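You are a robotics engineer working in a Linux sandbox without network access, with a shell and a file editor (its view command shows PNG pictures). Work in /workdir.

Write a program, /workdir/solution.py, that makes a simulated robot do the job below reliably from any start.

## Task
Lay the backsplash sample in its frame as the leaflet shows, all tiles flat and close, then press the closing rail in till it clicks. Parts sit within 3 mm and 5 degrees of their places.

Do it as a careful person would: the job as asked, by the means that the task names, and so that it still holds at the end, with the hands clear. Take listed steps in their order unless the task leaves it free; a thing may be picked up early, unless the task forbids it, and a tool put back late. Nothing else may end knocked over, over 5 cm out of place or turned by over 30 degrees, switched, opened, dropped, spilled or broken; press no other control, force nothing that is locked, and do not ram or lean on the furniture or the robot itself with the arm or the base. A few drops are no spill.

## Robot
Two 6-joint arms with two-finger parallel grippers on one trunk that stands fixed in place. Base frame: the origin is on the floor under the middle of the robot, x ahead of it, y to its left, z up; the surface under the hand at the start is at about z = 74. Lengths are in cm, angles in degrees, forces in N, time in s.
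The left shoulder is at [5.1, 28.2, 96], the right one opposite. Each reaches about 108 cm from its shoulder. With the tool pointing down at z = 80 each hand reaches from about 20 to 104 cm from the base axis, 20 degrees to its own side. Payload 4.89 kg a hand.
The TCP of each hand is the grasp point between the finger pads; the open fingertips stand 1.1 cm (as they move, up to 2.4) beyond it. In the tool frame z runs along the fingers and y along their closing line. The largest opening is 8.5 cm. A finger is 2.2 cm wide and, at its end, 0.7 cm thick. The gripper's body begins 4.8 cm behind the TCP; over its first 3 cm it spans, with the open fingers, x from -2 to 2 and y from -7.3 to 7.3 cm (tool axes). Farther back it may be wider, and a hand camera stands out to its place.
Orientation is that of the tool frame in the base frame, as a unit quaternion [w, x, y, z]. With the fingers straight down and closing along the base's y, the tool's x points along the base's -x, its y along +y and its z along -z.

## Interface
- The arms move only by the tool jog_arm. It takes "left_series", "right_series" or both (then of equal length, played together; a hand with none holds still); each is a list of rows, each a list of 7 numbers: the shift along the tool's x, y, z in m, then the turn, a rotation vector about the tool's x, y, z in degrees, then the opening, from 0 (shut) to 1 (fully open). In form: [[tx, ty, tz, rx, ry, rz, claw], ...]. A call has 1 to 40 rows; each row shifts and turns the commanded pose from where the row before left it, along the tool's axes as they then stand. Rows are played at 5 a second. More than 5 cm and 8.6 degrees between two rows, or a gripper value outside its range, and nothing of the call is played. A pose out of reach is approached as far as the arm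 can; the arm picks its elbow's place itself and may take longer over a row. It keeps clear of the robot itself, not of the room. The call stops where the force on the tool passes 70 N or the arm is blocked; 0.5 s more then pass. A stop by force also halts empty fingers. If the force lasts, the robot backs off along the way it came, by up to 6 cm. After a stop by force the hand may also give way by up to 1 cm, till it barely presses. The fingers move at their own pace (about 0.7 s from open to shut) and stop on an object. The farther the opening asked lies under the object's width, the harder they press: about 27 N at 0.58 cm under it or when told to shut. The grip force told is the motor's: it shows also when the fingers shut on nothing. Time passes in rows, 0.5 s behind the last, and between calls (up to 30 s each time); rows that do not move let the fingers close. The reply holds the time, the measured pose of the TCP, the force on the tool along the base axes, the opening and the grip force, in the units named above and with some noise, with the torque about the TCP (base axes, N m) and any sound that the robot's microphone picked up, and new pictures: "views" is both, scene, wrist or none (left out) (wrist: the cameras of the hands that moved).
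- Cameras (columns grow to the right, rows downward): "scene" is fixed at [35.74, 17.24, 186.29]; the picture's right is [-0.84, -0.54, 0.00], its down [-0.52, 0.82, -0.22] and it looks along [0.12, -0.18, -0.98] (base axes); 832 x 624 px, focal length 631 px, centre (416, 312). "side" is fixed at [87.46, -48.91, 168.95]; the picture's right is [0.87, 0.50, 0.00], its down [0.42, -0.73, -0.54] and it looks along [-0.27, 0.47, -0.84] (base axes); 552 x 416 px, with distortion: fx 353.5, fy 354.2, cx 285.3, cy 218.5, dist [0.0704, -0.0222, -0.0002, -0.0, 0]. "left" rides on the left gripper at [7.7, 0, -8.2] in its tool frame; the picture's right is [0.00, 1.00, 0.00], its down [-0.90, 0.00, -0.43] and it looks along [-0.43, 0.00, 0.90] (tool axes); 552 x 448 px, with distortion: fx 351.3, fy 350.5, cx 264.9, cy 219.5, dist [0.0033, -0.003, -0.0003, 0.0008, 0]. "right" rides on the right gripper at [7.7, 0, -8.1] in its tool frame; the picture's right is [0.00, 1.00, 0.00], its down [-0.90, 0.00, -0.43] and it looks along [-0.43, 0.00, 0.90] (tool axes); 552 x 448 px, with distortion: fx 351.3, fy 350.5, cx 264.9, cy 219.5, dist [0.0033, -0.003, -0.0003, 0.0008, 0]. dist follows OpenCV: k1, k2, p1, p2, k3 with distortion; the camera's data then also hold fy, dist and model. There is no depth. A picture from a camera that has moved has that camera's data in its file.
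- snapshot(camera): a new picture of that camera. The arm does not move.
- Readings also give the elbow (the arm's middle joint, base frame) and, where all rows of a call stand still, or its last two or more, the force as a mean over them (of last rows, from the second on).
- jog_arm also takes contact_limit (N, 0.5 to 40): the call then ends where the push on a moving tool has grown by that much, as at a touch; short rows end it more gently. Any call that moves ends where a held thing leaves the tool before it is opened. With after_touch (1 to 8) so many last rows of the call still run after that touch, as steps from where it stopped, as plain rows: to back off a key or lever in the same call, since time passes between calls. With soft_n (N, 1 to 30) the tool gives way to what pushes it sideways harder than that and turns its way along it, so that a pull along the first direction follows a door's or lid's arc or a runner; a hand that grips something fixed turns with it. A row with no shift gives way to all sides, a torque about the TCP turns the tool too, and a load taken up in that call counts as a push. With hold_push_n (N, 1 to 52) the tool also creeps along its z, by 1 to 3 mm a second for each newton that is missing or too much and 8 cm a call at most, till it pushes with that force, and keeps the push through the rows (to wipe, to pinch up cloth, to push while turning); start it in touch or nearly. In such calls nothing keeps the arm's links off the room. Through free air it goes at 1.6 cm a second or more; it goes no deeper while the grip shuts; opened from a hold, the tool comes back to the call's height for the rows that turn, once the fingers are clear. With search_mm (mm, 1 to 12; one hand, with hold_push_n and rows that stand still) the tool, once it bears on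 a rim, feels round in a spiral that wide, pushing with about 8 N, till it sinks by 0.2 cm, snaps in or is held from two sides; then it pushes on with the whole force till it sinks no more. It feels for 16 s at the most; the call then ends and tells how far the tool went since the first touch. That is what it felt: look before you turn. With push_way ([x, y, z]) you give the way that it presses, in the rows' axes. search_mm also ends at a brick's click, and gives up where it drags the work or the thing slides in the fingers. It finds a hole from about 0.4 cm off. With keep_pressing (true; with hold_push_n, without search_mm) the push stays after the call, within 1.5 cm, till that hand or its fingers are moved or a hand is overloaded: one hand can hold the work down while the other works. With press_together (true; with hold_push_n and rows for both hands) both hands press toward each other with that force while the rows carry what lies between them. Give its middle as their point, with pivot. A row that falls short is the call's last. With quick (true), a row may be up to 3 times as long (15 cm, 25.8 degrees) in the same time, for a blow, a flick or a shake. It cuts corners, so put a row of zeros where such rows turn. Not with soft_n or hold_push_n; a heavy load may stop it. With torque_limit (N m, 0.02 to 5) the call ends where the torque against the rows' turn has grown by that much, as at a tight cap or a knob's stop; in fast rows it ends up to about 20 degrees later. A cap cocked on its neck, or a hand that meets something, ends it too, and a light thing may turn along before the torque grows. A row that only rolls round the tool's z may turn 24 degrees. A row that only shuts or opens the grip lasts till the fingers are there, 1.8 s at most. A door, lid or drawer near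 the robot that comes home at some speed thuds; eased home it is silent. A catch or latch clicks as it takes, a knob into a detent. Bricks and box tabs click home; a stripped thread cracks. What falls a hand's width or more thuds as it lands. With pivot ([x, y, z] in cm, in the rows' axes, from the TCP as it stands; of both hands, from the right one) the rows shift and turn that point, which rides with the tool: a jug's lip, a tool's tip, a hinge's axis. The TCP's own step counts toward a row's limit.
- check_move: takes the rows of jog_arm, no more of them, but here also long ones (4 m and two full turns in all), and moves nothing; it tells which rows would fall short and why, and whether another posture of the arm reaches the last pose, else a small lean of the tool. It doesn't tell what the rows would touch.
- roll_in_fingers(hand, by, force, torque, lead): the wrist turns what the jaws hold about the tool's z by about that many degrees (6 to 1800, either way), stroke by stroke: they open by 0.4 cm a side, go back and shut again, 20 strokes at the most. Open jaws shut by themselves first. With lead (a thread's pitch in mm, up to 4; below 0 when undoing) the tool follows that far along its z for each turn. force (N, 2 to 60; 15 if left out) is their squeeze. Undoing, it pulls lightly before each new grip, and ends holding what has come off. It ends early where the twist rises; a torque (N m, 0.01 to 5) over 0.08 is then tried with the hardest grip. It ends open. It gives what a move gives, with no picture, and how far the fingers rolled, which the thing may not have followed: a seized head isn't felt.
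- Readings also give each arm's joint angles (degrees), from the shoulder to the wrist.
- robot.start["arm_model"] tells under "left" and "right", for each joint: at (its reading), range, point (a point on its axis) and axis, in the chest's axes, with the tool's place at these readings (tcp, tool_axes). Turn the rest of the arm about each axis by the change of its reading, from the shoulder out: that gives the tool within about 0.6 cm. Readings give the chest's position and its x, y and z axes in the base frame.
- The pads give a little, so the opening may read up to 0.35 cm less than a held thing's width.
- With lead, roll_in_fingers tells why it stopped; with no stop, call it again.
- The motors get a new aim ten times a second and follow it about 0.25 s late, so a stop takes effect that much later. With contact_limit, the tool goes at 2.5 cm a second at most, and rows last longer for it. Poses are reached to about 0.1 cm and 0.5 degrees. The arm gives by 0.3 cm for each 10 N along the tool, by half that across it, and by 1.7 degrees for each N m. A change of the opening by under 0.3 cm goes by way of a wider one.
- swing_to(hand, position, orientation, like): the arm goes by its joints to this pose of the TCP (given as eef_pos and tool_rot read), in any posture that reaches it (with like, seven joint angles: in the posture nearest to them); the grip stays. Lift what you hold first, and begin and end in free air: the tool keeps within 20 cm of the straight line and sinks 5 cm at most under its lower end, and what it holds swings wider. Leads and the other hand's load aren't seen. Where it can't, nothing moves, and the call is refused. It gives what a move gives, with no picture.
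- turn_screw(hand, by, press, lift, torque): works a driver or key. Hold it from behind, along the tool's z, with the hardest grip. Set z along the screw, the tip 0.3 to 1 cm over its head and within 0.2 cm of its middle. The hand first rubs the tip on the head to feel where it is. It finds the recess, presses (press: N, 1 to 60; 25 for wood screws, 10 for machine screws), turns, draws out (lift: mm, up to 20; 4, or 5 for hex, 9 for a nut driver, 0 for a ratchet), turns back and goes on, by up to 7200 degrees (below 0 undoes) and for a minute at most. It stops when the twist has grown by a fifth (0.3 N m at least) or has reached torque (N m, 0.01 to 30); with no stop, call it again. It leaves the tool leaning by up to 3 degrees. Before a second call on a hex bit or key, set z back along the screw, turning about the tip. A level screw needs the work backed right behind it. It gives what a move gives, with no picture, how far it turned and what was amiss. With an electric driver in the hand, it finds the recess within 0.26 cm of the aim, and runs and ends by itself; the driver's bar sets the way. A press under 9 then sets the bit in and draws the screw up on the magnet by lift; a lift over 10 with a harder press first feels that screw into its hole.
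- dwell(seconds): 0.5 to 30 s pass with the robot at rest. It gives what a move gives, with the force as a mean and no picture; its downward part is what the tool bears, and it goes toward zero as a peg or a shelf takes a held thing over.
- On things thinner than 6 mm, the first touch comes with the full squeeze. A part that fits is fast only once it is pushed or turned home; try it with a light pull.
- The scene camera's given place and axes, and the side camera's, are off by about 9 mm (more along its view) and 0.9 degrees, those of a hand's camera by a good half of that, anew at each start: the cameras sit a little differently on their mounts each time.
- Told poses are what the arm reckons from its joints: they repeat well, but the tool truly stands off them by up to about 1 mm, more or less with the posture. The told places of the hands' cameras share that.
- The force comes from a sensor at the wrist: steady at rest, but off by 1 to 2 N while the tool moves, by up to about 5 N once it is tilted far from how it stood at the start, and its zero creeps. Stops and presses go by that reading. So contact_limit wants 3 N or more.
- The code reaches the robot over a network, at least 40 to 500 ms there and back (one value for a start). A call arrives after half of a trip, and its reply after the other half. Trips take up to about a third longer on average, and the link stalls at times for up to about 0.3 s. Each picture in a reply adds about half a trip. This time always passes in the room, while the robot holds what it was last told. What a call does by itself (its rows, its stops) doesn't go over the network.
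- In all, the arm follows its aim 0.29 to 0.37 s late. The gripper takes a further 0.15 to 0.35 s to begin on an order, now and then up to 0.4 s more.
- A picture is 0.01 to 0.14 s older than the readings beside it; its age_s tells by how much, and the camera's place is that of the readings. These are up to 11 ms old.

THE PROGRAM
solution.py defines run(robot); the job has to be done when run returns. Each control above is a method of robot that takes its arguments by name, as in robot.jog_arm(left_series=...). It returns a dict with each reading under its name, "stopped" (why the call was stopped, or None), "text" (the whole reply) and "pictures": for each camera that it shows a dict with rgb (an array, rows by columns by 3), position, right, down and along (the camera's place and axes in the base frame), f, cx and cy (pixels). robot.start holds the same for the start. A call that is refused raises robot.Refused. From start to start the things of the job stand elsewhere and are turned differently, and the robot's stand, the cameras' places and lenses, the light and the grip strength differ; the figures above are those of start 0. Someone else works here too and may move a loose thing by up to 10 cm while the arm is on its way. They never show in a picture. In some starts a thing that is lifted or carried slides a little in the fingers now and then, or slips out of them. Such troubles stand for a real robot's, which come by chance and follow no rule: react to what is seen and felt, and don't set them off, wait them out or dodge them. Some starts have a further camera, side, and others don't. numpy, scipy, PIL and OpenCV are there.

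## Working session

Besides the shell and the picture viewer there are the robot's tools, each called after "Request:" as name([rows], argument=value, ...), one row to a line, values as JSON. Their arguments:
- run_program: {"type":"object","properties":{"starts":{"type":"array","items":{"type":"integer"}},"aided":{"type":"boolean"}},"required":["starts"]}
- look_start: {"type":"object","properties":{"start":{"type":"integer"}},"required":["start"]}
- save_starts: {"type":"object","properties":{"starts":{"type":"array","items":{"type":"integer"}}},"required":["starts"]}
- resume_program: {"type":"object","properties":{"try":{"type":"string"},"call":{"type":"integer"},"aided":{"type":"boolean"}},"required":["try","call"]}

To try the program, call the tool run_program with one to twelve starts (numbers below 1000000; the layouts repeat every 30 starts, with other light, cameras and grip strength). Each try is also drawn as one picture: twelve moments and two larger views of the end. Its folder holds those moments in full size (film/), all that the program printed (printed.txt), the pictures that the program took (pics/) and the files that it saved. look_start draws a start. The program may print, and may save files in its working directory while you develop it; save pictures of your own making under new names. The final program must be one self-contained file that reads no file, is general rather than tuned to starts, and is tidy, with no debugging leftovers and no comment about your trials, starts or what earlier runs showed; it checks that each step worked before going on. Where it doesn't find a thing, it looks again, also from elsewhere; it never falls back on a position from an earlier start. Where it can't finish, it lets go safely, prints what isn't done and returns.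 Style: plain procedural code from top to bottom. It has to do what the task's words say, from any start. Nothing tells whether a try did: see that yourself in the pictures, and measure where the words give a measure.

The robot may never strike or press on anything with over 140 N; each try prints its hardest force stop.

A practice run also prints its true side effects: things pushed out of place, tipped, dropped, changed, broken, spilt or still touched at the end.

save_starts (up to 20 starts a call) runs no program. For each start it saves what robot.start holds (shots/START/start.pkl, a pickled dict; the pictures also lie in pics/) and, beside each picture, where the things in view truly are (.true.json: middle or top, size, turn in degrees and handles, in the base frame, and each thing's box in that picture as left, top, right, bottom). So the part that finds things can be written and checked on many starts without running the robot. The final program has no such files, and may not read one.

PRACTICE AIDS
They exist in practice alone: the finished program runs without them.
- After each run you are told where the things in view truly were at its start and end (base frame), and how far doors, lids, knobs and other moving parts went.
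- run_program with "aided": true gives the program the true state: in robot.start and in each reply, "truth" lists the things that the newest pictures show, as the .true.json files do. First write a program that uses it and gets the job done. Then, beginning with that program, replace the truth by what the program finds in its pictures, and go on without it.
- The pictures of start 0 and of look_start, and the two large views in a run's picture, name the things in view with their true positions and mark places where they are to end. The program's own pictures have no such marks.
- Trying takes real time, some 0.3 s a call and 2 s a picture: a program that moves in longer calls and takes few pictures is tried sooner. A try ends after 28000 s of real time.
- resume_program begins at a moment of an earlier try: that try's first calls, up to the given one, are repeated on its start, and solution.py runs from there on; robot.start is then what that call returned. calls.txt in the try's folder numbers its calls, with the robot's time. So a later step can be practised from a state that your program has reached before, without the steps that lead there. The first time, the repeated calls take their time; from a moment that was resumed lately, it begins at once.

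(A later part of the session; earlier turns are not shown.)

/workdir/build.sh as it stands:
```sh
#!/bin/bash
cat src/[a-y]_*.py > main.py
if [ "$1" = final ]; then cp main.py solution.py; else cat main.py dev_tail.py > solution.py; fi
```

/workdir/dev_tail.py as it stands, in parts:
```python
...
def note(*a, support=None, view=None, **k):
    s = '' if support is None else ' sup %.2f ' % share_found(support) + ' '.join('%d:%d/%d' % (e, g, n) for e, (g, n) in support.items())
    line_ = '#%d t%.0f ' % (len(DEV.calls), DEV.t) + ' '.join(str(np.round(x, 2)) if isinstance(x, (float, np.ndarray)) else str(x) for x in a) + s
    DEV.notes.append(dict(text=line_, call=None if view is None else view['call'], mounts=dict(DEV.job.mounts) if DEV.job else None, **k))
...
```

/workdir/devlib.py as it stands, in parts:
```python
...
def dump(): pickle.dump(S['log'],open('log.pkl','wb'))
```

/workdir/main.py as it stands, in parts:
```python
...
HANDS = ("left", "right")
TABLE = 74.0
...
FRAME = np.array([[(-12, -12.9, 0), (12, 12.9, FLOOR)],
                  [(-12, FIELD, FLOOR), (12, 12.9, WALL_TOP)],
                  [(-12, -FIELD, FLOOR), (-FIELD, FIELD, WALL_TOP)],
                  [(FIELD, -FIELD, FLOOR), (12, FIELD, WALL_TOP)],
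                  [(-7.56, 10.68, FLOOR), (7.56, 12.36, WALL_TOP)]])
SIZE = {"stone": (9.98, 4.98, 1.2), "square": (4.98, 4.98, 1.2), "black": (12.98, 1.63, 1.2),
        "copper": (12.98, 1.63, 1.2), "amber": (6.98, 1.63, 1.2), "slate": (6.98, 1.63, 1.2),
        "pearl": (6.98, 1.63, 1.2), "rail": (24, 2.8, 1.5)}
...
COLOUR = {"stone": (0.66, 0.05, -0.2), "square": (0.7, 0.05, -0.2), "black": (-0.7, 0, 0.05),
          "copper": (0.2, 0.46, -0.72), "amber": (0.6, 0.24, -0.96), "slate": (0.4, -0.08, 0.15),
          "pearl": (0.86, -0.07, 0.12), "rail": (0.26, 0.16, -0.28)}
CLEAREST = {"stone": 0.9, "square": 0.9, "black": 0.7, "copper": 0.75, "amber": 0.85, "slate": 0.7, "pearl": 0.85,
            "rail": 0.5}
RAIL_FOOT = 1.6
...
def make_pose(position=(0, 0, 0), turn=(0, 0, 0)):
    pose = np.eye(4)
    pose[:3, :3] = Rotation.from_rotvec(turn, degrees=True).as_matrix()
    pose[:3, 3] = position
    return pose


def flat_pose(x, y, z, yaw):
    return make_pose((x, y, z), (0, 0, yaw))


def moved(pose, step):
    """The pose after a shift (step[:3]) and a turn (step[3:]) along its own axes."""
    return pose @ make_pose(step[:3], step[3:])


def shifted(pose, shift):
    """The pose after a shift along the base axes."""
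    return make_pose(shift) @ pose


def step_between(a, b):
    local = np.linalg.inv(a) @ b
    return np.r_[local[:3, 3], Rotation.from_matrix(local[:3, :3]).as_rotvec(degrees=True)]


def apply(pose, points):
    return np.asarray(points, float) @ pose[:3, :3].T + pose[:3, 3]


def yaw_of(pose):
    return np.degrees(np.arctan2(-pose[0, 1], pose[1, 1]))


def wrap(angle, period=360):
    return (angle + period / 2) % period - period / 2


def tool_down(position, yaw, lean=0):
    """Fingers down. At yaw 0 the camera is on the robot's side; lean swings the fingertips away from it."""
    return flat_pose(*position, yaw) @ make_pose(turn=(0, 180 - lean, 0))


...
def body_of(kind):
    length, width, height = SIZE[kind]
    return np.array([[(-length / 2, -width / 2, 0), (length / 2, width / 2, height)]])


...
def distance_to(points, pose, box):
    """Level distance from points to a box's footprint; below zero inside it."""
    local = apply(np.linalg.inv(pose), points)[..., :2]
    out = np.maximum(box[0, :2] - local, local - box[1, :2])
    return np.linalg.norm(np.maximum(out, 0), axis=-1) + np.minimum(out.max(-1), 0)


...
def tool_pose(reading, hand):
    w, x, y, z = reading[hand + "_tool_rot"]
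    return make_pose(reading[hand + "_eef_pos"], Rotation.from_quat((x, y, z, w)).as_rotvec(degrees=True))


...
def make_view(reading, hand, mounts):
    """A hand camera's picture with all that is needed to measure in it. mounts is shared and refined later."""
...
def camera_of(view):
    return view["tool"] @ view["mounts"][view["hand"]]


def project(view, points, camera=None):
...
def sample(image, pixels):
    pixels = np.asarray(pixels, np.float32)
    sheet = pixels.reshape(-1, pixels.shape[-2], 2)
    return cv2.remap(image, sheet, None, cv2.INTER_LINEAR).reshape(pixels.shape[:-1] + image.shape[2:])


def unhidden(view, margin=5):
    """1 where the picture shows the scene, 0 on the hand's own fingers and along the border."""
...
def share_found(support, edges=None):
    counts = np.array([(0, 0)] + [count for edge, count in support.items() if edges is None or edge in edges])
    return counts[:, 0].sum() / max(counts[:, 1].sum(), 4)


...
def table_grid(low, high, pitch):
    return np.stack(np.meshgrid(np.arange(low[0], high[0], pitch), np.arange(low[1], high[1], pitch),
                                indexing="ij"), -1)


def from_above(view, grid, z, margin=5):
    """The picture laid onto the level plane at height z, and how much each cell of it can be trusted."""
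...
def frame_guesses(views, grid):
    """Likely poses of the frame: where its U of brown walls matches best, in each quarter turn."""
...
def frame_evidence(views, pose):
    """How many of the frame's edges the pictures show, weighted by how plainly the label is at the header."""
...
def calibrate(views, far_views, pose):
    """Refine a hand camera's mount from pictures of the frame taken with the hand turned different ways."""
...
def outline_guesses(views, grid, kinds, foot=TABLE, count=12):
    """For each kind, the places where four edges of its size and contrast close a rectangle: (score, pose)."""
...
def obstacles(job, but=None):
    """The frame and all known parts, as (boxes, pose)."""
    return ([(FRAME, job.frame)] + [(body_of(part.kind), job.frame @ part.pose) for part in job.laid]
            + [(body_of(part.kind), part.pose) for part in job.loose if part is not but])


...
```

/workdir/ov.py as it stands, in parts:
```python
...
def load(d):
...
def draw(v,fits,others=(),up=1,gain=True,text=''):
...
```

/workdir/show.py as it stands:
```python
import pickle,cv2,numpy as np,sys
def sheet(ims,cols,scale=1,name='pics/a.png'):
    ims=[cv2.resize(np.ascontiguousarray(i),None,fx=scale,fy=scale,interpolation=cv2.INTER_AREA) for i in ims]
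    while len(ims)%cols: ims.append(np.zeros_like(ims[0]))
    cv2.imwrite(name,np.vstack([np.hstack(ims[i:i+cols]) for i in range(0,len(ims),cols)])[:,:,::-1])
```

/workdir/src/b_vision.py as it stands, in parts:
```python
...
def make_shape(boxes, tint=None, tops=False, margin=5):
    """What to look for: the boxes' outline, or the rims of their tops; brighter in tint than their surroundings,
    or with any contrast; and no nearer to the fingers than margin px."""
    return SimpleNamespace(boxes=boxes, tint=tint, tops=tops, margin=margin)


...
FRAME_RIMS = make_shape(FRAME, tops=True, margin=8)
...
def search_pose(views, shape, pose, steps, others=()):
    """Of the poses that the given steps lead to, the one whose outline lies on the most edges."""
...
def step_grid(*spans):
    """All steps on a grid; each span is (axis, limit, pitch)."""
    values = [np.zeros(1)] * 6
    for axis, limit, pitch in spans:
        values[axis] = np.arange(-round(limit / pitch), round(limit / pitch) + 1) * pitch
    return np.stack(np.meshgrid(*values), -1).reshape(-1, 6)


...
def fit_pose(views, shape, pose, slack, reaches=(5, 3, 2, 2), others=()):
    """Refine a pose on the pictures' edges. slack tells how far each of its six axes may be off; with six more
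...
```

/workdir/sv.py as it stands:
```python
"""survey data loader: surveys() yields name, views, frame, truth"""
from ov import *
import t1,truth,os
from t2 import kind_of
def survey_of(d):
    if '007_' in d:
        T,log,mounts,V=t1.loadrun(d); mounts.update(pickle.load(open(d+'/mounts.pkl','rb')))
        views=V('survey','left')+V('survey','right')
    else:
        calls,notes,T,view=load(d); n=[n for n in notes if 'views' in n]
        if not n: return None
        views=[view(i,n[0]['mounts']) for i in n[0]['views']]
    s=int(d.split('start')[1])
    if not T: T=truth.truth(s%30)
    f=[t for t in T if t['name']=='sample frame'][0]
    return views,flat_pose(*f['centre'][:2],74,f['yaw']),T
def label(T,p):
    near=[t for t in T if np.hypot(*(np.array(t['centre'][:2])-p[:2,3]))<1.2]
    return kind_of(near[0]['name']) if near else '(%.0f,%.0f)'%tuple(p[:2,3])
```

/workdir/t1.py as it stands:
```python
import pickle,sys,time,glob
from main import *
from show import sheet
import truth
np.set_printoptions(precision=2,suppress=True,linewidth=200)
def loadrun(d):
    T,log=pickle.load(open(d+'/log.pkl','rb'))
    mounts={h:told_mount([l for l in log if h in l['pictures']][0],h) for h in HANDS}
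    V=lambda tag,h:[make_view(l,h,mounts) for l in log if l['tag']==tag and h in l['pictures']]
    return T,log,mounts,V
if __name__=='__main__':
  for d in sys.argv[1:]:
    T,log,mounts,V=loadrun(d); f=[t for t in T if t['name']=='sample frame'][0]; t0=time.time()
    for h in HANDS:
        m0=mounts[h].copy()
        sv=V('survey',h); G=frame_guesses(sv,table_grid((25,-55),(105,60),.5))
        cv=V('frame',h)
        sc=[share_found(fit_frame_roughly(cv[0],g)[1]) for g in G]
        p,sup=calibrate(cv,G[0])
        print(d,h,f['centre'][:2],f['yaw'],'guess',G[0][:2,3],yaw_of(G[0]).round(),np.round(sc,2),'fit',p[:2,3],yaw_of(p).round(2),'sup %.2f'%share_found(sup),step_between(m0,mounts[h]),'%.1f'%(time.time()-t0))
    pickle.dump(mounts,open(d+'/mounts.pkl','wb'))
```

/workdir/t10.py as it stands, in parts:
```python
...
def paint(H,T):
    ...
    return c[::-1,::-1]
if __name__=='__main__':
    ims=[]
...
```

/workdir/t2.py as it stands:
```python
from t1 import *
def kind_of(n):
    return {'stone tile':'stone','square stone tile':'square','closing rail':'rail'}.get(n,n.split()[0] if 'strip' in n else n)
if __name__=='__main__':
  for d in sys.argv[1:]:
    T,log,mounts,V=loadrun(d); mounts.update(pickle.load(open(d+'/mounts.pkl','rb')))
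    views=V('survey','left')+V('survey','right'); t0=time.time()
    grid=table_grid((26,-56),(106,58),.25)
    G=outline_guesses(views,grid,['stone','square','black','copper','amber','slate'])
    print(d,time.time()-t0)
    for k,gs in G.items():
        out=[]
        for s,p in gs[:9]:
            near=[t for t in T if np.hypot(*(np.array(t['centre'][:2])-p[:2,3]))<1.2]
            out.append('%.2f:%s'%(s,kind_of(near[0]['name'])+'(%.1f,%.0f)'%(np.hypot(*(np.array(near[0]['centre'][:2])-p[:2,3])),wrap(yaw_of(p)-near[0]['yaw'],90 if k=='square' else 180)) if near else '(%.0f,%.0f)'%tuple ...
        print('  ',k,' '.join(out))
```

```bash
cd /workdir && cat > src/c_arms.py <<'E'
# ---------------------------------------------------------------- moving the arms

ARM_BASE, ARM_OFFSET, WRIST_LINK, HAND_LENGTH = (6, 42, 96), 13.4, 10.0, 24.2
ARM_NEAREST, ARM_FARTHEST, ROLL_LIMIT = 15, 80.6, 170
FULL_OPENING = 8.5
MAP_LOW, MAP_HIGH = (24, -70), (110, 70)

# Balls round the fingers, the gripper and its camera (tool axes), then the radii of these and of the wrist's three.
HAND_BALLS = np.array([(0, 2, 0), (0, -2, 0), (0, 4.5, -6), (0, -4.5, -6), (8, 0, -9.5), (0, 0, -11), (0, 0, -17)])
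RADII = np.array([1.5, 1.5, 2.8, 2.8, 3.0, 4.5, 4.5, 5.0, 5.0, 7.0])


def side_of(hand):
    return 1 if hand == "left" else -1


def posture(hand, pose):
    """For a tool pose: the arm's stretch and azimuth, the roll of its wrist, and the balls round hand and wrist."""
    side = side_of(hand)
    wrist = pose[:3, 3] - HAND_LENGTH * pose[:3, 2]
    reach = wrist - np.multiply(ARM_BASE, (1, side, 1))
    azimuth = np.arctan2(reach[1], reach[0]) + side * np.arcsin(min(ARM_OFFSET / np.hypot(*reach[:2]), 1))
    outward = side * np.array([-np.sin(azimuth), np.cos(azimuth), 0])
    link = side * np.cross(pose[:3, 2], outward)
    link /= np.linalg.norm(link)
    joint = wrist - WRIST_LINK * link
    return SimpleNamespace(stretch=np.linalg.norm(reach + ARM_OFFSET * outward - WRIST_LINK * link),
                           azimuth=np.degrees(azimuth),
                           roll=np.degrees(np.arctan2(-link @ pose[:3, 1], -link @ pose[:3, 0])),
                           balls=np.vstack([apply(pose, HAND_BALLS), wrist, joint, joint + 12.7 * outward]))


def reachable(hand, *poses):
    arms = [posture(hand, pose) for pose in poses]
    return all(ARM_NEAREST < arm.stretch < ARM_FARTHEST and abs(arm.roll) < ROLL_LIMIT for arm in arms)


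def crowding(job, hand, poses):
    """A cost for how near hand and wrist come, at the worst of these poses, to things that stand round the work."""
    if job.room is None:
        return 0.0
    balls = np.array([posture(hand, pose).balls for pose in poses]) - (*MAP_LOW, TABLE)
    room = ndimage.map_coordinates(job.room, np.moveaxis(balls, -1, 0), order=1, mode="nearest") - RADII
    return float(8 * (np.clip(2 - room, 0, 12) ** 2).sum(1).max())


def line(hand, start, goal, pace):
    """Poses on the straight way to goal, a row apart, turning the way round that the wrist allows."""
    first, last = posture(hand, start), posture(hand, goal)
    turn = wrap(yaw_of(goal) - yaw_of(start))
    turn += 360 * round((last.azimuth + last.roll - first.azimuth - first.roll - turn) / 360)
    tilt = step_between(flat_pose(0, 0, 0, turn) @ start, goal)[3:]
    way = goal[:3, 3] - start[:3, 3]
    count = int(max(np.linalg.norm(way) / pace, (abs(turn) + np.linalg.norm(tilt)) / 8)) + 1
    poses = []
    for share in np.arange(1, count + 1) / count:
        poses.append(flat_pose(0, 0, 0, share * turn) @ start @ make_pose(turn=share * tilt))
        poses[-1][:3, 3] = start[:3, 3] + share * way
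    return poses


def where(job, hand):
    return tool_pose(job.reading, hand)


def play(job, hand, poses, opening=None, **options):
    """Lead a hand through poses, one row each. Returns why it was stopped, or None."""
    if opening is not None:
        job.claw[hand] = float(np.clip(opening / FULL_OPENING, 0, 1))
    for first in range(0, len(poses), 40):
        part = [job.aim[hand]] + poses[first:first + 40]
        rows = [(step_between(a, b) / (100, 100, 100, 1, 1, 1)).tolist() + [job.claw[hand]]
                for a, b in zip(part, part[1:])]
        job.reading = job.robot.jog_arm(**{hand + "_series": rows}, views="none", **options)
        stopped, here, way = job.reading["stopped"], where(job, hand), (part[-1] - part[0])[:3, 3]
        job.aim[hand] = part[-1]
        if stopped and "row's line" in stopped:
            job.aim[hand] = shifted(part[-1], way * ((here - part[-1])[:3, 3] @ way) / max(way @ way, 1e-9))
        elif stopped or "hold_push_n" in options:
            job.aim[hand] = here
        elif np.linalg.norm((here - part[-1])[:3, 3]) > 0.6:
            job.aim[hand], stopped = here, "fell short"
        if stopped:
            return stopped
    return None


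def move(job, hand, goal, pace=2.0, opening=None):
    return play(job, hand, line(hand, job.aim[hand], goal, pace), opening)


def feel(job, hand, goal, limit=4.0, pace=0.15):
    """Go to goal but stop at a touch."""
    return play(job, hand, line(hand, job.aim[hand], goal, pace), contact_limit=limit)


def set_fingers(job, hand, opening):
    play(job, hand, [job.aim[hand]] * 4, opening)


def rise(job, hand, height, pace=1.5):
    return move(job, hand, shifted(job.aim[hand], (0, 0, height)), pace)


def back_off(job, hand, distance, pace=1.5):
    """Draw the hand back along its fingers."""
    return move(job, hand, moved(job.aim[hand], (0, 0, -distance, 0, 0, 0)), pace)


def look(job, hand):
    """Let the hand settle and take its picture. The aim, which drifts on long ways, is tied to the reading again."""
    job.reading = job.robot.jog_arm(**{hand + "_series": [[0] * 6 + [job.claw[hand]]]}, views="wrist")
    job.aim[hand] = moved(job.aim[hand], step_between(job.aim[hand], where(job, hand)) * np.repeat((0.8, 0.25), 3))
    return make_view(job.reading, hand, job.mounts)


def travel(job, hand, goal, opening=None, pace=4.0):
    """Go to goal through free air: straight if that is clear, else by the least crowded detour."""
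    start = job.aim[hand]
    best = line(hand, start, goal, pace)
    if crowding(job, hand, best) > crowding(job, hand, [start, goal]) + 5:
        detours = [[shifted(end, (0, 0, max(start[2, 3], goal[2, 3], TABLE + height) - end[2, 3]))
                    for end in (start, goal)] for height in (0, 16, 24, 34)]
        detours += [[shifted(end, (x - end[0, 3], y - end[1, 3], 0))] for end in (start, goal)
                    for x in (40, 52, 64, 76, 88) for y in np.linspace(start[1, 3], goal[1, 3], 3)]
        ways = [best] + [sum((line(hand, a, b, pace) for a, b in zip([start] + vias, vias + [goal])), [])
                         for vias in detours if reachable(hand, *vias)]
        best = min(ways, key=lambda way: crowding(job, hand, way) + len(way))
    note("travel", hand, goal[:3, 3], len(best), crowding(job, hand, best), quiet=crowding(job, hand, best) < 20)
    stopped = play(job, hand, best, opening)
    if stopped and "left the tool" not in stopped:
        print("The", hand, "hand was stopped on its way:", stopped)
    return stopped


def take_turn(job, hand):
    """Get the other hand out of the way."""
    park(job, HANDS[hand == "left"])


def park(job, hand):
    goal = tool_down((38, 38 * side_of(hand), TABLE + 40), 0)
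    if np.linalg.norm(goal - job.aim[hand]) > 1:
        travel(job, hand, goal, FULL_OPENING)


def look_at(job, hand, point, distance, swing=0, slant=0.25):
    """A picture of point from about that far. slant is the tangent of the angle between the line of sight and the
    fingers; the hand is turned by about swing from where it is, as far as reach and room allow."""
    options = []
    for turn in range(-180, 180, 45):
        for lean in (0, 15, -15, 30):
            tool = tool_down((0, 0, 0), yaw_of(job.aim[hand]) + turn, lean)
            tool = shifted(tool, point - apply(tool, (7.7 - slant * distance, 0, distance - 8.2)))
            if reachable(hand, tool):
                options.append((crowding(job, hand, [tool]) + abs(lean) + abs(wrap(turn - swing)) / 3, tool))
    if options:
        travel(job, hand, min(options, key=lambda option: option[0])[1], None if job.held else FULL_OPENING)
    return look(job, hand)


E
cat > src/d_finding.py <<'E'
# ---------------------------------------------------------------- looking round

# Where the left hand looks from (x, y, height over the table, lean); the right hand mirrors it.
LOW_SPOTS = ((46, 20, 38, -12), (74, 20, 38, 0), (66, 40, 38, -8))
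HIGH_SPOTS = ((70, 38, 50, -12), (62, 31, 50, -12), (62, 40, 50, -12), (50, 32, 50, -12))
OTHER_SPOTS = ((42, 36, 32, -12), (50, 6, 32, -12), (64, 26, 34, -5), (80, 8, 36, 0), (82, 34, 36, 0))
TALLEST = 30


def survey(job, spots):
    """Pictures of the whole table from high up, by each hand on its side."""
    views = []
    for hand in HANDS:
        take_turn(job, hand)
        for x, y, height, lean in spots:
            travel(job, hand, tool_down((x, y * side_of(hand), TABLE + height), 0, lean), FULL_OPENING)
            views.append(look(job, hand))
    return views


def find_frame(views):
    guesses = frame_guesses(views, table_grid(MAP_LOW, MAP_HIGH, 0.5))
    return max(guesses, key=lambda pose: frame_evidence(views, pose))


def calibrate_hand(job, hand, far_views):
    """Measure the frame and the hand camera's mount together. False if the frame's edges were not all there."""
    take_turn(job, hand)
    views = []
    for yaw, height, back in ((0, 26, 4), (90, 17, 1), (0, 17, 6), (-90, 17, 1)):
        goal = tool_down(job.frame[:3, 3] + (0, 0, height), yaw * side_of(hand))
        travel(job, hand, moved(goal, (back, 0, 0, 0, 0, 0)), FULL_OPENING)
        views.append(look(job, hand))
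    mount = job.mounts[hand]
    pose, support = calibrate(views, [view for view in far_views if view["hand"] == hand], job.frame)
    note("calibrated", hand, step_between(job.frame, pose)[[0, 1, 5]], step_between(mount, job.mounts[hand]), share_found(support), frame=pose)
    if share_found(support) < 0.65:
        job.mounts[hand] = mount
        return False
    job.frame = pose
    return True


def blueness(colours, seen):
    """Blue over red, as a share of the table's; and log red over the table's."""
    red, blue = colours[..., 0], colours[..., 2] - colours[..., 0]
    table = seen & (blue >= np.percentile(blue[seen], 75))
    return blue / max(np.median(blue[table]), 0.2), red - np.median(red[table])


def bare_table(views, grid):
    """For each cell, the share of the pictures that show it as bare table: blue, or grey where a shadow falls."""
    bare, count = np.zeros(grid.shape[:2]), np.zeros(grid.shape[:2])
    for view in views:
        colours, weight = from_above(view, grid, TABLE)
        if weight.any():
            blue, red = blueness(colours, weight > 0)
            bare += ndimage.binary_opening((weight > 0) & (((red < 0.2) & (blue > -0.15)) | (blue > 0.5)))
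            count += weight > 0
    return bare / np.maximum(count, 1)


def surface_heights(view, partners, step=3):
    """For every third pixel, the greatest height at which it matches pictures taken from nearby (999: unknown)."""
    camera, mask = camera_of(view), unhidden(view)[::step, ::step] > 0.99
    rows, columns = np.mgrid[:view["log"].shape[0]:step, :view["log"].shape[1]:step]
    rays = np.dstack([(np.dstack([columns, rows]) - view["centre"]) / view["focal"], np.ones(rows.shape)])
    rays = rays @ camera[:3, :3].T
    pictures = [np.where(unhidden(other)[..., None] > 0, cv2.GaussianBlur(other["log"], (0, 0), 1.5), np.nan)
                for other in [view] + partners]
    heights, costs = np.arange(TABLE, TABLE + TALLEST, 0.6), []
    for z in heights:
        points = camera[:3, 3] + rays * (z - camera[2, 3]) / rays[..., 2:]
        gaps = [sample(log, project(other, points)) - pictures[0][::step, ::step]
                for other, log in zip(partners, pictures[1:])]
        if z == TABLE:
            gains = [np.nanmedian(gap, (0, 1)) for gap in gaps]
        gaps = [cv2.blur(np.fmin(np.abs(gap - gain).max(-1), 0.3), (3, 3)) for gap, gain in zip(gaps, gains)]
        costs.append(np.sort(gaps, 0)[:2].mean(0))
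    least = np.min(costs, 0)
    top = np.where(np.array(costs) < 1.3 * least + 0.005, heights[:, None, None], 0).max(0)
    top = ndimage.maximum_filter(np.where(least < 0.06, top, 999), 3)
    blue, red = blueness(view["log"][::step, ::step], mask)
    table = ndimage.binary_opening(mask & (blue > 0.45) & (red < 0.35), np.ones((3, 3)))
    return np.where(table, TABLE, top).astype("f")


def map_room(job, views):
    """Carve away the space that the pictures see through; keep, for each cubic cm, the distance to what is left.
    Beyond the table a wall may stand."""
    grid = table_grid(MAP_LOW, MAP_HIGH, 1.0)
    cells = np.dstack([grid, np.full(grid.shape[:2], TABLE)])
    surfaces = []
    for view in views:
        partners = sorted((other for other in views if other["hand"] == view["hand"] and other is not view),
                          key=lambda other: np.linalg.norm(camera_of(other) - camera_of(view)))
        surfaces.append(surface_heights(view, partners[:4]))
    heights = np.full(grid.shape[:2], TALLEST)
    for z in range(TALLEST - 1, -1, -1):
        for view, surface in zip(views, surfaces):
            pixels = (project(view, cells + (0, 0, z + 0.5)) / 3).astype("f")
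            heights[cv2.remap(surface, pixels, None, cv2.INTER_NEAREST, borderValue=999) < TABLE + z + 0.5] = z
    bare = ndimage.binary_opening(bare_table(views, grid) > 0.5, iterations=2)
    heights[bare] = 0
    for boxes, pose in obstacles(job):
        heights[distance_to(cells, pose, boxes[0]) < 2] = 0
    table = np.zeros(grid.shape[:2], np.uint8)
    cv2.fillConvexPoly(table, cv2.convexHull(np.argwhere(bare)[:, ::-1].astype(np.int32)), 1)
    heights[table == 0] = 99
    heights[(grid[..., 0] < 45) & (np.abs(grid[..., 1]) < 57)] = 0
    solid = np.arange(2 * TALLEST) < ndimage.grey_opening(heights, 2)[..., None] - 1
    job.room = ndimage.distance_transform_edt(~solid) - ndimage.distance_transform_edt(solid)
    note("room", heights=heights)


def ring_round(kind, pose):
    x, y = SIZE[kind][0] / 2, SIZE[kind][1] / 2
    return apply(pose, [(a * x, b * (y + 1.8), 0) for a in np.linspace(-1, 1, 8) for b in (-1, 1)]
                 + [(a * (x + 1.8), b * y, 0) for a in (-1, 1) for b in (-1, 0, 1)])


def colour_of(views, kind, pose):
    """A part's red brightness over its surroundings, its hue (red - green, blue - red), and how blotchy it is."""
    length, width, height = SIZE[kind]
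    along, across = np.linspace(-1, 1, 9), np.linspace(-1, 1, 3)
    top = apply(pose, [(x * (length / 2 - 0.6), y * (width / 2 - 0.5), height) for x in along for y in across])
    found = []
    for view in views:
        mask, inside, around = unhidden(view), project(view, top), project(view, ring_round(kind, pose))
        inside, around = (pixels[sample(mask, pixels) > 0.99] for pixels in (inside, around))
        if len(inside) > 15 and len(around) > 8:
            colours = sample(view["log"], inside)
            red, green, blue = np.median(colours, 0)
            found.append((red - np.median(sample(view["log"], around)[:, 0]), red - green, blue - red,
                          colours[:, 0].std()))
    return np.median(found, 0) if found else np.full(4, 9.0)


def colour_misfit(kind, colour):
    off = np.abs(colour - (*COLOUR[kind], 0)) - (0.12, 0.07, 0.15, 0.12)
    return np.maximum(off, 0) @ (0.7, 2.0, 1.2, 1.0)


def find_parts(job, views, wanted):
    """Where the wanted kinds of parts lie on the table, as far as the pictures show them."""
    grid = table_grid(MAP_LOW, MAP_HIGH, 0.25)
    bare = (bare_table(views, table_grid(MAP_LOW, MAP_HIGH, 1.0)) > 0).astype("f")
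    guesses = {}
    for kinds, foot in ((set(wanted) - {"rail"}, TABLE), (set(wanted) & {"rail"}, TABLE + RAIL_FOOT)):
        if kinds:
            guesses.update(outline_guesses(views, grid, sorted(kinds), foot))
    rated = []
    for kind in guesses:
        for score, pose in guesses[kind]:
            colour = colour_of(views, kind, pose)
            around = ndimage.map_coordinates(bare, (ring_round(kind, pose)[:, :2] - MAP_LOW).T, order=0).mean()
            score = score / CLEAREST[kind] - colour_misfit(kind, colour) - 0.8 * max(0.7 - around, 0)
            rated.append(SimpleNamespace(kind=kind, pose=pose, score=score, brightness=colour[0]))
    parts = []
    for part in sorted(rated, key=lambda part: -part.score):
        spine = apply(part.pose, [(x * SIZE[part.kind][0], 0, 0) for x in (-0.3, 0, 0.3)])
        taken = [(FRAME[0], job.frame)] + [(body_of(other.kind)[0], other.pose) for other in parts]
        missing = wanted.count(part.kind) > sum(other.kind == part.kind for other in parts)
        if missing and part.score > 0.5 and all(distance_to(spine, pose, box).min() > 0.3 for box, pose in taken):
            parts.append(part)
    greys = sorted((part for part in parts if part.kind in ("slate", "pearl")), key=lambda part: part.brightness)
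    if len(greys) == 2:
        greys[0].kind, greys[1].kind = "slate", "pearl"
    note("parts", *["%s(%.0f,%.0f)%.2f" % (p.kind, *p.pose[:2, 3], p.score) for p in parts], rated=rated, parts=parts, views=[v.get('call') for v in views], frame=job.frame)
    return parts


E
./build.sh; cat > t19.py <<'E'
from t9 import *
from t10 import paint
import main
ALL=['stone']*5+['square']*2+['black']*2+['copper','amber','slate','pearl','rail']
N={}
main.note=lambda *a,**k:N.update(k)
CAL=pickle.load(open('cal.pkl','rb'))
def setup(d):
    calls,notes,T,view=load(d); c=CAL[d]; m={h:c[h] for h in HANDS}
    V=[view(i,m) for i in notes[0]['svy']+notes[1]['high']]
    return V,SimpleNamespace(frame=c['frame'],laid=[],loose=[],room=None),T
def report(parts,T,F):
    bad=[(p.kind,label(T,p.pose),round(p.score,2)) for p in parts if label(T,p.pose)!=p.kind]
    miss=[(kind_of(t['name']),t['centre'][:2]) for t in T if kind_of(t['name']) in SIZE and not any(np.hypot(*(p.pose[:2,3]-t['centre'][:2]))<1.2 for p in parts)]
    false=sorted([(round(float(p.score),2),p.kind,label(T,p.pose)) for p in N['rated'] if not any(distance_to(p.pose[:3,3],q.pose,body_of(q.kind)[0])<.3 for q in parts) and distance_to(p.pose[:3,3],F,FRAME[0])>0])[::-1][:2]
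    w=min(parts,key=lambda p:p.score)
    return '%d weakest %s %.2f bad %s miss %s false %s'%(len(parts),w.kind,w.score,bad,miss,false)
if __name__=='__main__':
    ims=[]; out={}
    for d in sorted(glob.glob('runs/014_*')):
        d=d[5:]; V,job,T=setup(d)
        t0=time.time(); p=find_parts(job,V[:6],ALL); print(d,'low',report(p,T,job.frame),'%.0fs'%(time.time()-t0))
        t0=time.time(); job.loose=find_parts(job,V,ALL); print(d,'all',report(job.loose,T,job.frame),'%.0fs'%(time.time()-t0))
        t0=time.time(); map_room(job,V); print('room %.0fs'%(time.time()-t0))
        ims.append(paint(N['heights'],T)); out[d]=(job,T,N['heights'])
    sheet(ims,3,.75); pickle.dump(out,open('rooms.pkl','wb'))
E
time python3 t19.py 2>&1 | grep -v Warn
```

```text
014_start12 low 13 weakest rail 0.61 bad [] miss [('stone', [36.6, 20.5])] false [(0.49, 'pearl', '(86,-26)'), (0.45, 'slate', '(84,13)')] 14s
014_start12 all 13 weakest rail 0.69 bad [] miss [('stone', [36.6, 20.5])] false [(0.46, 'slate', '(84,12)'), (0.39, 'pearl', '(84,12)')] 21s
room 11s
014_start13 low 14 weakest rail 0.82 bad [] miss [] false [(0.42, 'slate', '(92,-28)'), (0.32, 'pearl', '(92,-28)')] 14s
014_start13 all 14 weakest rail 0.79 bad [] miss [] false [(0.48, 'black', '(58,-66)'), (0.45, 'pearl', '(92,-28)')] 20s
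room 11s
014_start17 low 14 weakest stone 0.79 bad [] miss [] false [(0.42, 'slate', '(92,17)'), (0.37, 'pearl', '(92,17)')] 14s
014_start17 all 14 weakest rail 0.79 bad [] miss [] false [(0.4, 'slate', '(92,17)'), (0.36, 'pearl', '(92,17)')] 20s
room 11s
014_start19 low 14 weakest slate 0.71 bad [] miss [] false [(0.45, 'black', '(55,14)'), (0.27, 'slate', '(86,-20)')] 14s
014_start19 all 14 weakest rail 0.69 bad [] miss [] false [(0.39, 'black', '(55,14)'), (0.38, 'slate', '(84,18)')] 20s
room 10s
014_start2 low 14 weakest slate 0.62 bad [] miss [] false [(0.64, 'slate', '(92,-15)'), (0.4, 'black', '(58,-56)')] 14s
014_start2 all 14 weakest slate 0.51 bad [] miss [] false [(0.61, 'black', '(58,-56)'), (0.58, 'slate', '(92,-15)')] 21s
room 11s
014_start26 low 14 weakest slate 0.59 bad [] miss [] false [(0.37, 'pearl', '(78,16)'), (0.35, 'pearl', '(81,19)')] 14s
014_start26 all 14 weakest slate 0.57 bad [] miss [] false [(0.55, 'black', '(48,-61)'), (0.37, 'pearl', '(78,16)')] 22s
room 11s
014_start27 low 14 weakest slate 0.54 bad [] miss [] false [(0.38, 'pearl', '(79,11)'), (0.35, 'stone', '(80,-22)')] 15s
014_start27 all 13 weakest rail 0.72 bad [('slate', 'pearl', np.float64(1.1))] miss [('slate', [42.1, -41.3])] false [(0.91, 'slate', 'slate'), (0.5, 'pearl', 'slate')] 21s
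room 11s
014_start37 low 13 weakest rail 0.59 bad [] miss [('copper', [39.7, -43.4])] false [(0.43, 'pearl', '(84,8)'), (0.42, 'copper', 'copper')] 14s
014_start37 all 14 weakest rail 0.56 bad [] miss [] false [(0.41, 'pearl', '(84,9)'), (0.41, 'black', '(74,12)')] 20s
room 11s
014_start41 low 14 weakest rail 0.73 bad [] miss [] false [(0.44, 'slate', '(59,-57)'), (0.43, 'black', '(68,31)')] 14s
014_start41 all 14 weakest rail 0.72 bad [] miss [] false [(0.57, 'black', '(48,-56)'), (0.48, 'black', '(68,31)')] 21s
room 11s
014_start5 low 14 weakest slate 0.58 bad [] miss [] false [(0.57, 'slate', '(92,-15)'), (0.47, 'black', '(58,-56)')] 14s
014_start5 all 14 weakest slate 0.59 bad [] miss [] false [(0.58, 'slate', '(92,-15)'), (0.42, 'black', '(58,-56)')] 20s
room 11s
014_start54 low 14 weakest copper 0.75 bad [] miss [] false [(0.23, 'stone', '(86,-21)'), (0.13, 'black', '(67,6)')] 15s
014_start54 all 14 weakest rail 0.82 bad [] miss [] false [(0.33, 'black', '(54,10)'), (0.29, 'black', '(53,-66)')] 22s
room 11s
014_start8 low 14 weakest black 0.59 bad [] miss [] false [(0.31, 'pearl', '(84,16)'), (0.3, 'slate', '(84,16)')] 15s
014_start8 all 14 weakest black 0.71 bad [] miss [] false [(0.38, 'black', '(53,-61)'), (0.33, 'slate', '(84,16)')] 22s
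room 11s
real	9m12.957s
user	10m18.227s
sys	0m23.738s
```

View /workdir/pics/a.png

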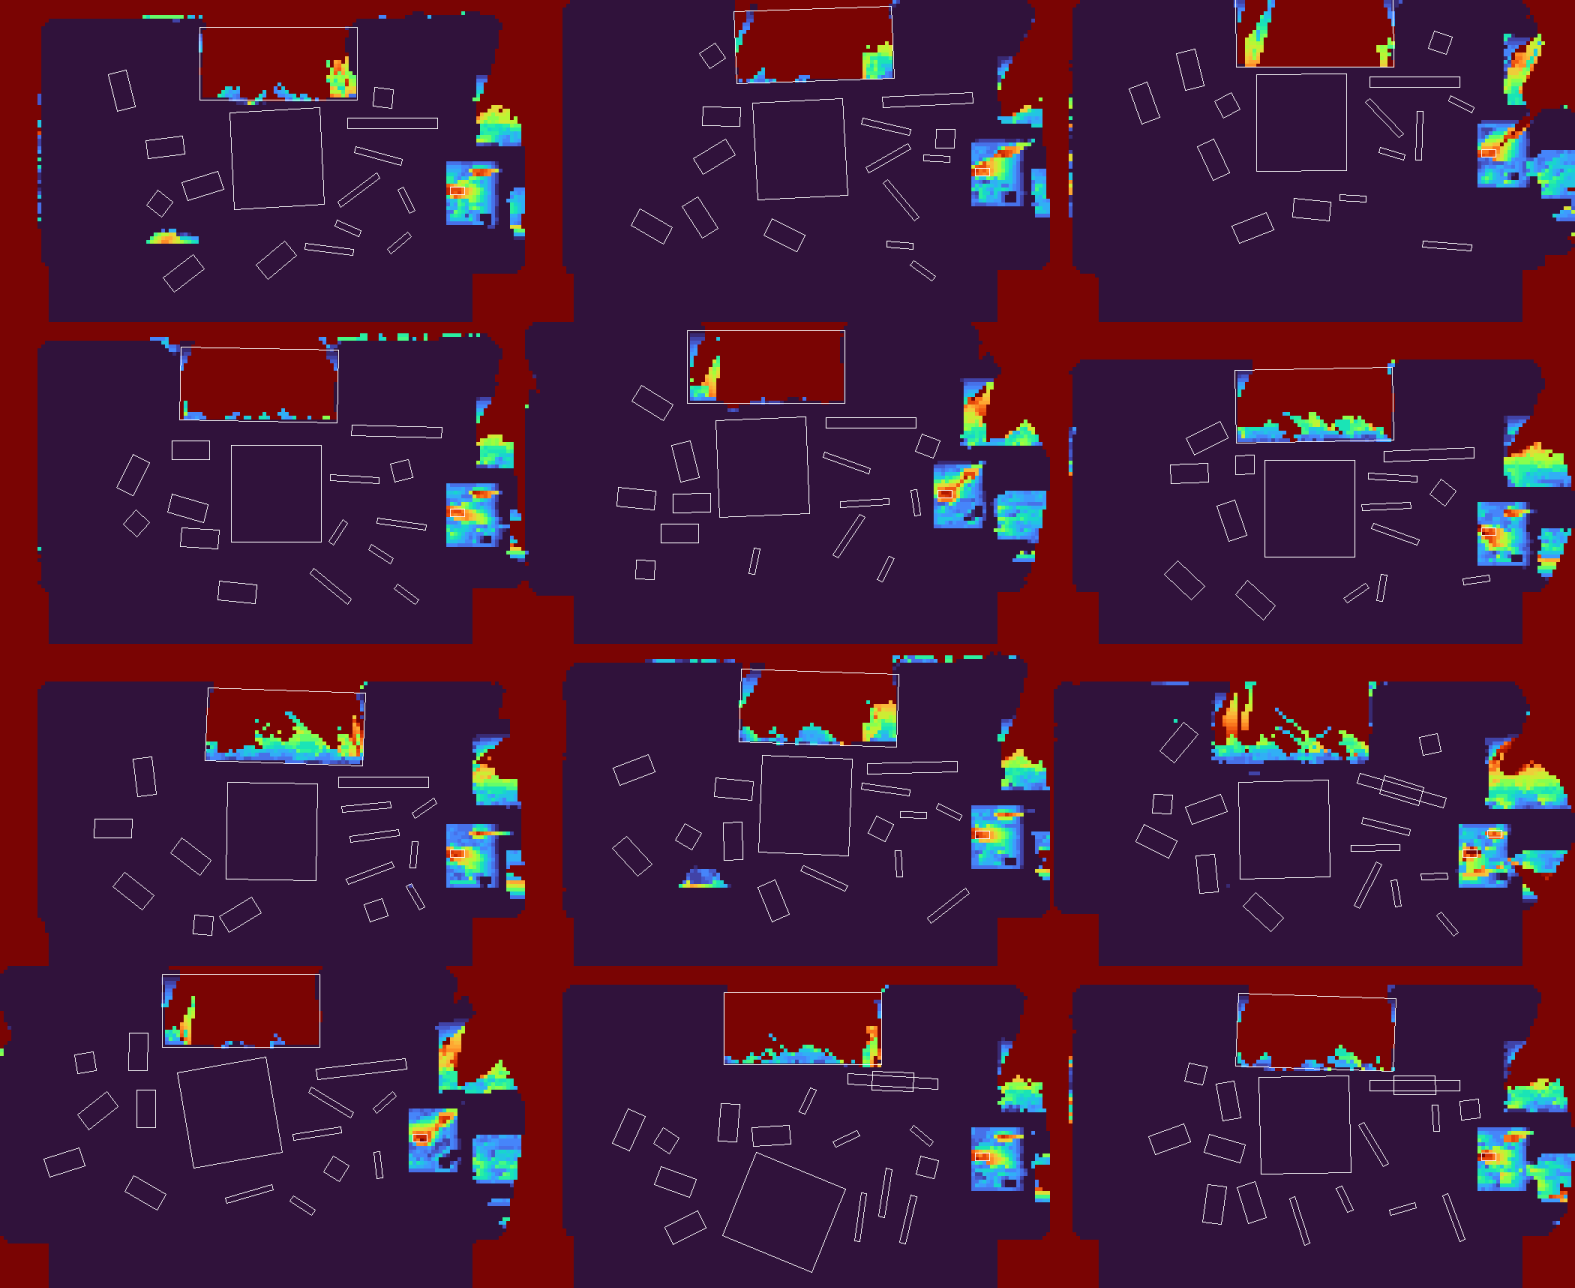

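```bash
cd /workdir && cat > t20.py <<'E'
from t19 import *
ims=[]
for d in ('014_start12','014_start37','014_start19'):
    V,job,T=setup(d)
    for k in (0,10):
        v=V[k]; ims.append(draw(v,[],gain=False,text=d+v['hand']))
        m=unhidden(v)>.99; b,r=blueness(v['log'],m)
        hot=m&(r>.8)
        print(d,k,hot.sum(),np.percentile(b[hot],(10,50,90)),np.percentile(r[hot],(10,50,90)))
sheet(ims,3,.8)
E
python3 t20.py
```

```text
014_start12 0 14242 [-1.25 -0.62 -0.45] [0.83 0.96 1.14]
014_start12 10 2984 [-1.36 -0.14  0.09] [0.81 0.83 1.11]
014_start37 0 5557 [-0.25 -0.2  -0.15] [0.81 0.87 0.93]
014_start37 10 3430 [-0.25 -0.13  0.17] [0.81 0.86 0.94]
014_start19 0 14226 [-0.13 -0.07 -0.06] [1.05 1.09 1.12]
014_start19 10 6064 [-0.14 -0.08  0.1 ] [0.81 0.89 1.14]
```

View /workdir/pics/a.png

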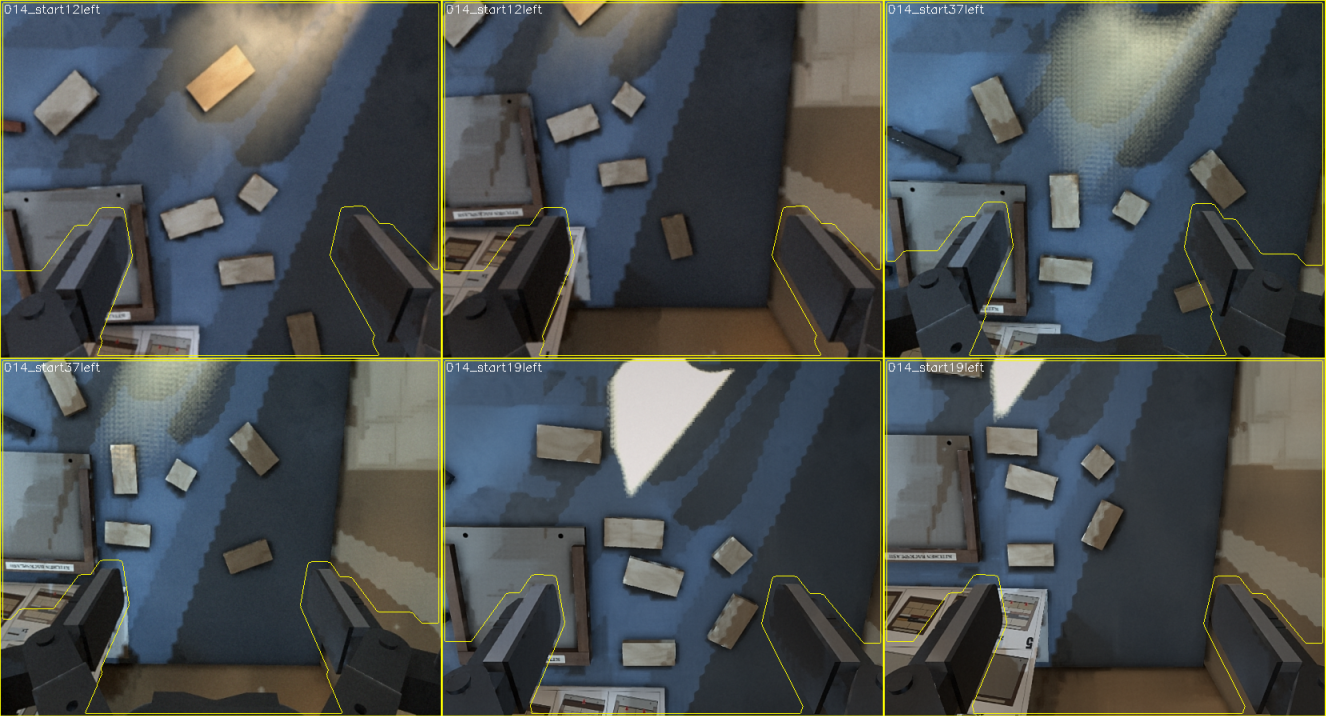

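```bash
cd /workdir && cat > t21.py <<'E'
from ov import *
from t2 import kind_of
CAL=pickle.load(open('cal.pkl','rb'))
for d in ('013_start3','013_start10'):
    calls,notes,T,view=load(d); m={h:CAL[d][h] for h in HANDS}; F0=CAL[d]['frame']
    for n in notes:
        if 'place' not in n: continue
        v=view(n['call'],m); p=n['place']; t=calls[n['call']].get('truth',[]); f=[x for x in t if x['name']=='sample frame']
        if not f: continue
        f=f[0]; F=flat_pose(*f['centre'][:2],74,f['yaw']+np.clip(wrap(yaw_of(F0)-f['yaw']),-.5,.5))
        c=[(apply(np.linalg.inv(F),x['centre'])-p.pose[:3,3])[:2] for x in t if kind_of(x['name'])==p.kind]
        others=[(body_of(q.kind),F@q.pose) for q in n['laid']]
        Fm,s=fit_pose([v],FRAME_RIMS,F,(.1,.1,0,0,0,.5),(4,3,2),others+[(body_of(p.kind),F@p.pose)])
        out=[]
        for tops in (True,False):
            sh=make_shape(body_of(p.kind),tops=tops)
            q=search_pose([v],sh,Fm@p.pose,step_grid((1,.6,.05)))
            q,s2=fit_pose([v],sh,q,(.1,.2,0,0,0,1.5),(3,2,2),[(FRAME,Fm)])
            out.append('%s %.2f'%(step_between(Fm@p.pose,q)[[0,1,5]],share_found(s2)))
        eye=apply(np.linalg.inv(F@p.pose),camera_of(v)[:3,3])
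        print(p.kind.ljust(7),'true',min(c,key=np.linalg.norm) if c else '','frame',step_between(F,Fm)[[0,1,5]],'%.2f'%share_found(s),'|',*out,'eye',eye.round())
E
python3 t21.py; grep -h "rail" runs/013_start3/notes.txt | cut -c1-260; python3 - <<'E'
import cv2,glob
f=sorted(glob.glob('/workdir/runs/012_start6/pics/*_right.png'))[-1]; print(f)
a=cv2.imread(f); b=cv2.imread('/workdir/runs/012_start6/film/11_202s.png'); print(b.shape)
import numpy as np
b=cv2.resize(b,(int(b.shape[1]*448/b.shape[0]),448))
cv2.imwrite('/workdir/pics/a.png',(255*(np.hstack([a,b])/255.)**.6).astype('uint8'))
E
```

```text
stone   true [ 0.09 -0.  ] frame [ 0.02 -0.05 -0.01] 0.96 | [ 0.09 -0.03 -0.21] 1.00 [ 0.09 -0.06 -0.03] 0.84 eye [  3. -10.  28.]
stone   true [-0.   -0.03] frame [ 0.04 -0.09  0.03] 0.93 | [-0.02 -0.04 -0.54] 0.78 [-0.02 -0.04 -0.55] 0.81 eye [ -3. -10.  28.]
black   true [ 0.05 -0.19] frame [ 0.09  0.04 -0.02] 0.90 | [ 0.02 -0.03  0.11] 0.47 [0.02 0.07 1.08] 0.74 eye [ 2. -9. 27.]
amber   true [-0.05 -0.02] frame [ 0.08  0.   -0.1 ] 0.94 | [ 0.    0.07 -0.33] 0.67 [0.   0.1  0.57] 0.83 eye [-3. -9. 27.]
slate   true [ 0.13 -0.39] frame [ 0.06 -0.05 -0.13] 0.92 | [ 0.03 -0.32  0.04] 1.00 [ 0.03 -0.29 -0.1 ] 0.58 eye [ 3. -8. 27.]
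black   true [-0.07 -0.11] frame [ 0.06  0.01 -0.13] 0.92 | [-0.01 -0.06  1.16] 0.80 [-0.02  0.14 -0.76] 0.53 eye [-2. -8. 27.]
copper  true [ 0.11 -0.16] frame [ 0.03 -0.06 -0.11] 0.93 | [ 0.06 -0.08 -0.09] 0.96 [ 0.06 -0.08  0.02] 0.76 eye [ 2. -7. 27.]
pearl   true [-0.09 -0.09] frame [ 0.06 -0.01 -0.07] 0.95 | [-0.07 -0.41  0.3 ] 0.57 [-0.07 -0.09  0.48] 1.00 eye [-3. -8. 27.]
square  true [ 0.07 -0.08] frame [ 0.09 -0.01 -0.01] 0.91 | [ 0.11 -0.06  0.33] 0.97 [ 0.09 -0.05  0.13] 0.75 eye [ 4. -6. 27.]
stone   true [ 0.11 -0.07] frame [-0.02 -0.07 -0.04] 0.97 | [ 0.05 -0.14 -0.62] 0.94 [ 0.05 -0.08  0.04] 0.84 eye [-0. -6. 28.]
square  true [-0.13  0.03] frame [ 0.01 -0.1  -0.19] 0.90 | [-0.11  0.1  -0.74] 0.87 [-0.01  0.22 -0.3 ] 0.91 eye [-4. -6. 28.]
stone   true [ 0.11 -0.02] frame [ 0.01 -0.08 -0.16] 0.92 | [ 0.09 -0.1  -0.13] 0.88 [0.09 0.02 0.27] 0.88 eye [ 3. -4. 28.]
stone   true [-0.09  0.06] frame [ 0.02 -0.06  0.01] 0.89 | [-0.03  0.03 -0.07] 0.98 [-0.03  0.14 -0.07] 0.86 eye [-3. -4. 28.]
stone   true [ 0.01 -0.09] frame [-0.01 -0.02  0.13] 0.98 | [ 0.09 -0.27  0.11] 0.66 [0.09 0.04 0.14] 1.00 eye [  2. -10.  28.]
stone   true [-0.08 -0.04] frame [ 0.01 -0.05  0.1 ] 0.93 | [-0.01 -0.26  0.04] 0.60 [-0.01  0.04  0.02] 1.00 eye [ -3. -10.  28.]
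black   true [ 0.09 -0.02] frame [-0.03 -0.15  0.03] 0.96 | [-0.01  0.01 -0.23] 0.87 [-0.02  0.02 -0.08] 1.00 eye [ 2. -9. 28.]
amber   true [-0.1  -0.07] frame [-0.05 -0.09 -0.07] 0.91 | [-0.02  0.07 -0.1 ] 0.91 [-0.02  0.03  0.06] 0.96 eye [-3. -9. 28.]
slate   true [ 0.04 -0.13] frame [-0.04 -0.15  0.03] 0.94 | [ 0.03 -0.06  0.21] 1.00 [ 0.03 -0.04  0.37] 1.00 eye [ 4. -8. 28.]
black   true [-0.05 -0.58] frame [-0.03 -0.15  0.06] 0.94 | [-0.03 -0.53  0.23] 1.00 [-0.03 -0.52  0.47] 0.98 eye [-1. -8. 28.]
copper  true [ 0.08 -0.09] frame [-0.02 -0.14  0.02] 0.98 | [ 0.02 -0.03 -0.12] 0.87 [ 0.02 -0.01 -0.3 ] 1.00 eye [ 3. -7. 28.]
pearl   true [-0.12 -0.04] frame [-0.04 -0.12  0.05] 0.93 | [-0.03 -0.01 -0.05] 0.79 [-0.03 -0.01  0.14] 1.00 eye [-3. -8. 28.]
square  true [0.06 0.04] frame [-0.05 -0.    0.09] 0.97 | [ 0.11 -0.06 -0.16] 0.87 [0.09 0.08 0.07] 1.00 eye [ 4. -6. 28.]
stone   true [0.1  0.02] frame [ 0.01 -0.04  0.12] 0.95 | [ 0.01 -0.06 -0.32] 0.94 [ 0.02  0.05 -0.17] 1.00 eye [-0. -6. 28.]
#34 t64 parts black(62,-26)1.10 pearl(49,-28)1.06 amber(56,-34)1.02 copper(72,-32)1.00 stone(38,11)0.99 stone(67,28)0.98 square(46,-18)0.98 stone(58,41)0.98 stone(62,16)0.97 stone(48,24)0.92 square(83,27)0.87 slate(43,-35)0.64 rail(78,-35)0.62 black(34,-19)0.6
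#122 t253 parts slate(44,-35)1.12 pearl(49,-28)1.03 amber(55,-26)1.00 copper(72,-32)1.00 stone(38,11)0.99 square(46,-18)0.97 stone(58,41)0.97 stone(48,24)0.93 square(83,27)0.90 black(34,-19)0.65 rail(78,-35)0.62
#341 t698 refit rail [ 0.28 -0.08 -1.23] [ 0.28  0.12 -0.22  0.2 ] sup 0.50 1:17/36 3:18/36 5:4/4 6:0/2
#344 t705 gripped rail 2.81 19.9 [ 0.32 -0.14  0.19  0.26  0.4  -0.1 ]
#348 t714 held rail [-0.01 -0.08  0.08  0.04 -1.   -0.16] true[-0.21 -0.07 -0.27] y0.0 tilt1 sup 0.91 1:32/40 3:48/48
#350 t720 rail landed [-0.17 -0.32  0.83 -0.33  0.24  0.26] stopped in row 17 (right hand): the force on the tool changed by as much as was asked; the commanded pose now lies on the row's line, as far along as the tool got
/workdir/runs/012_start6/pics/123_right.png
(400, 640, 3)
```

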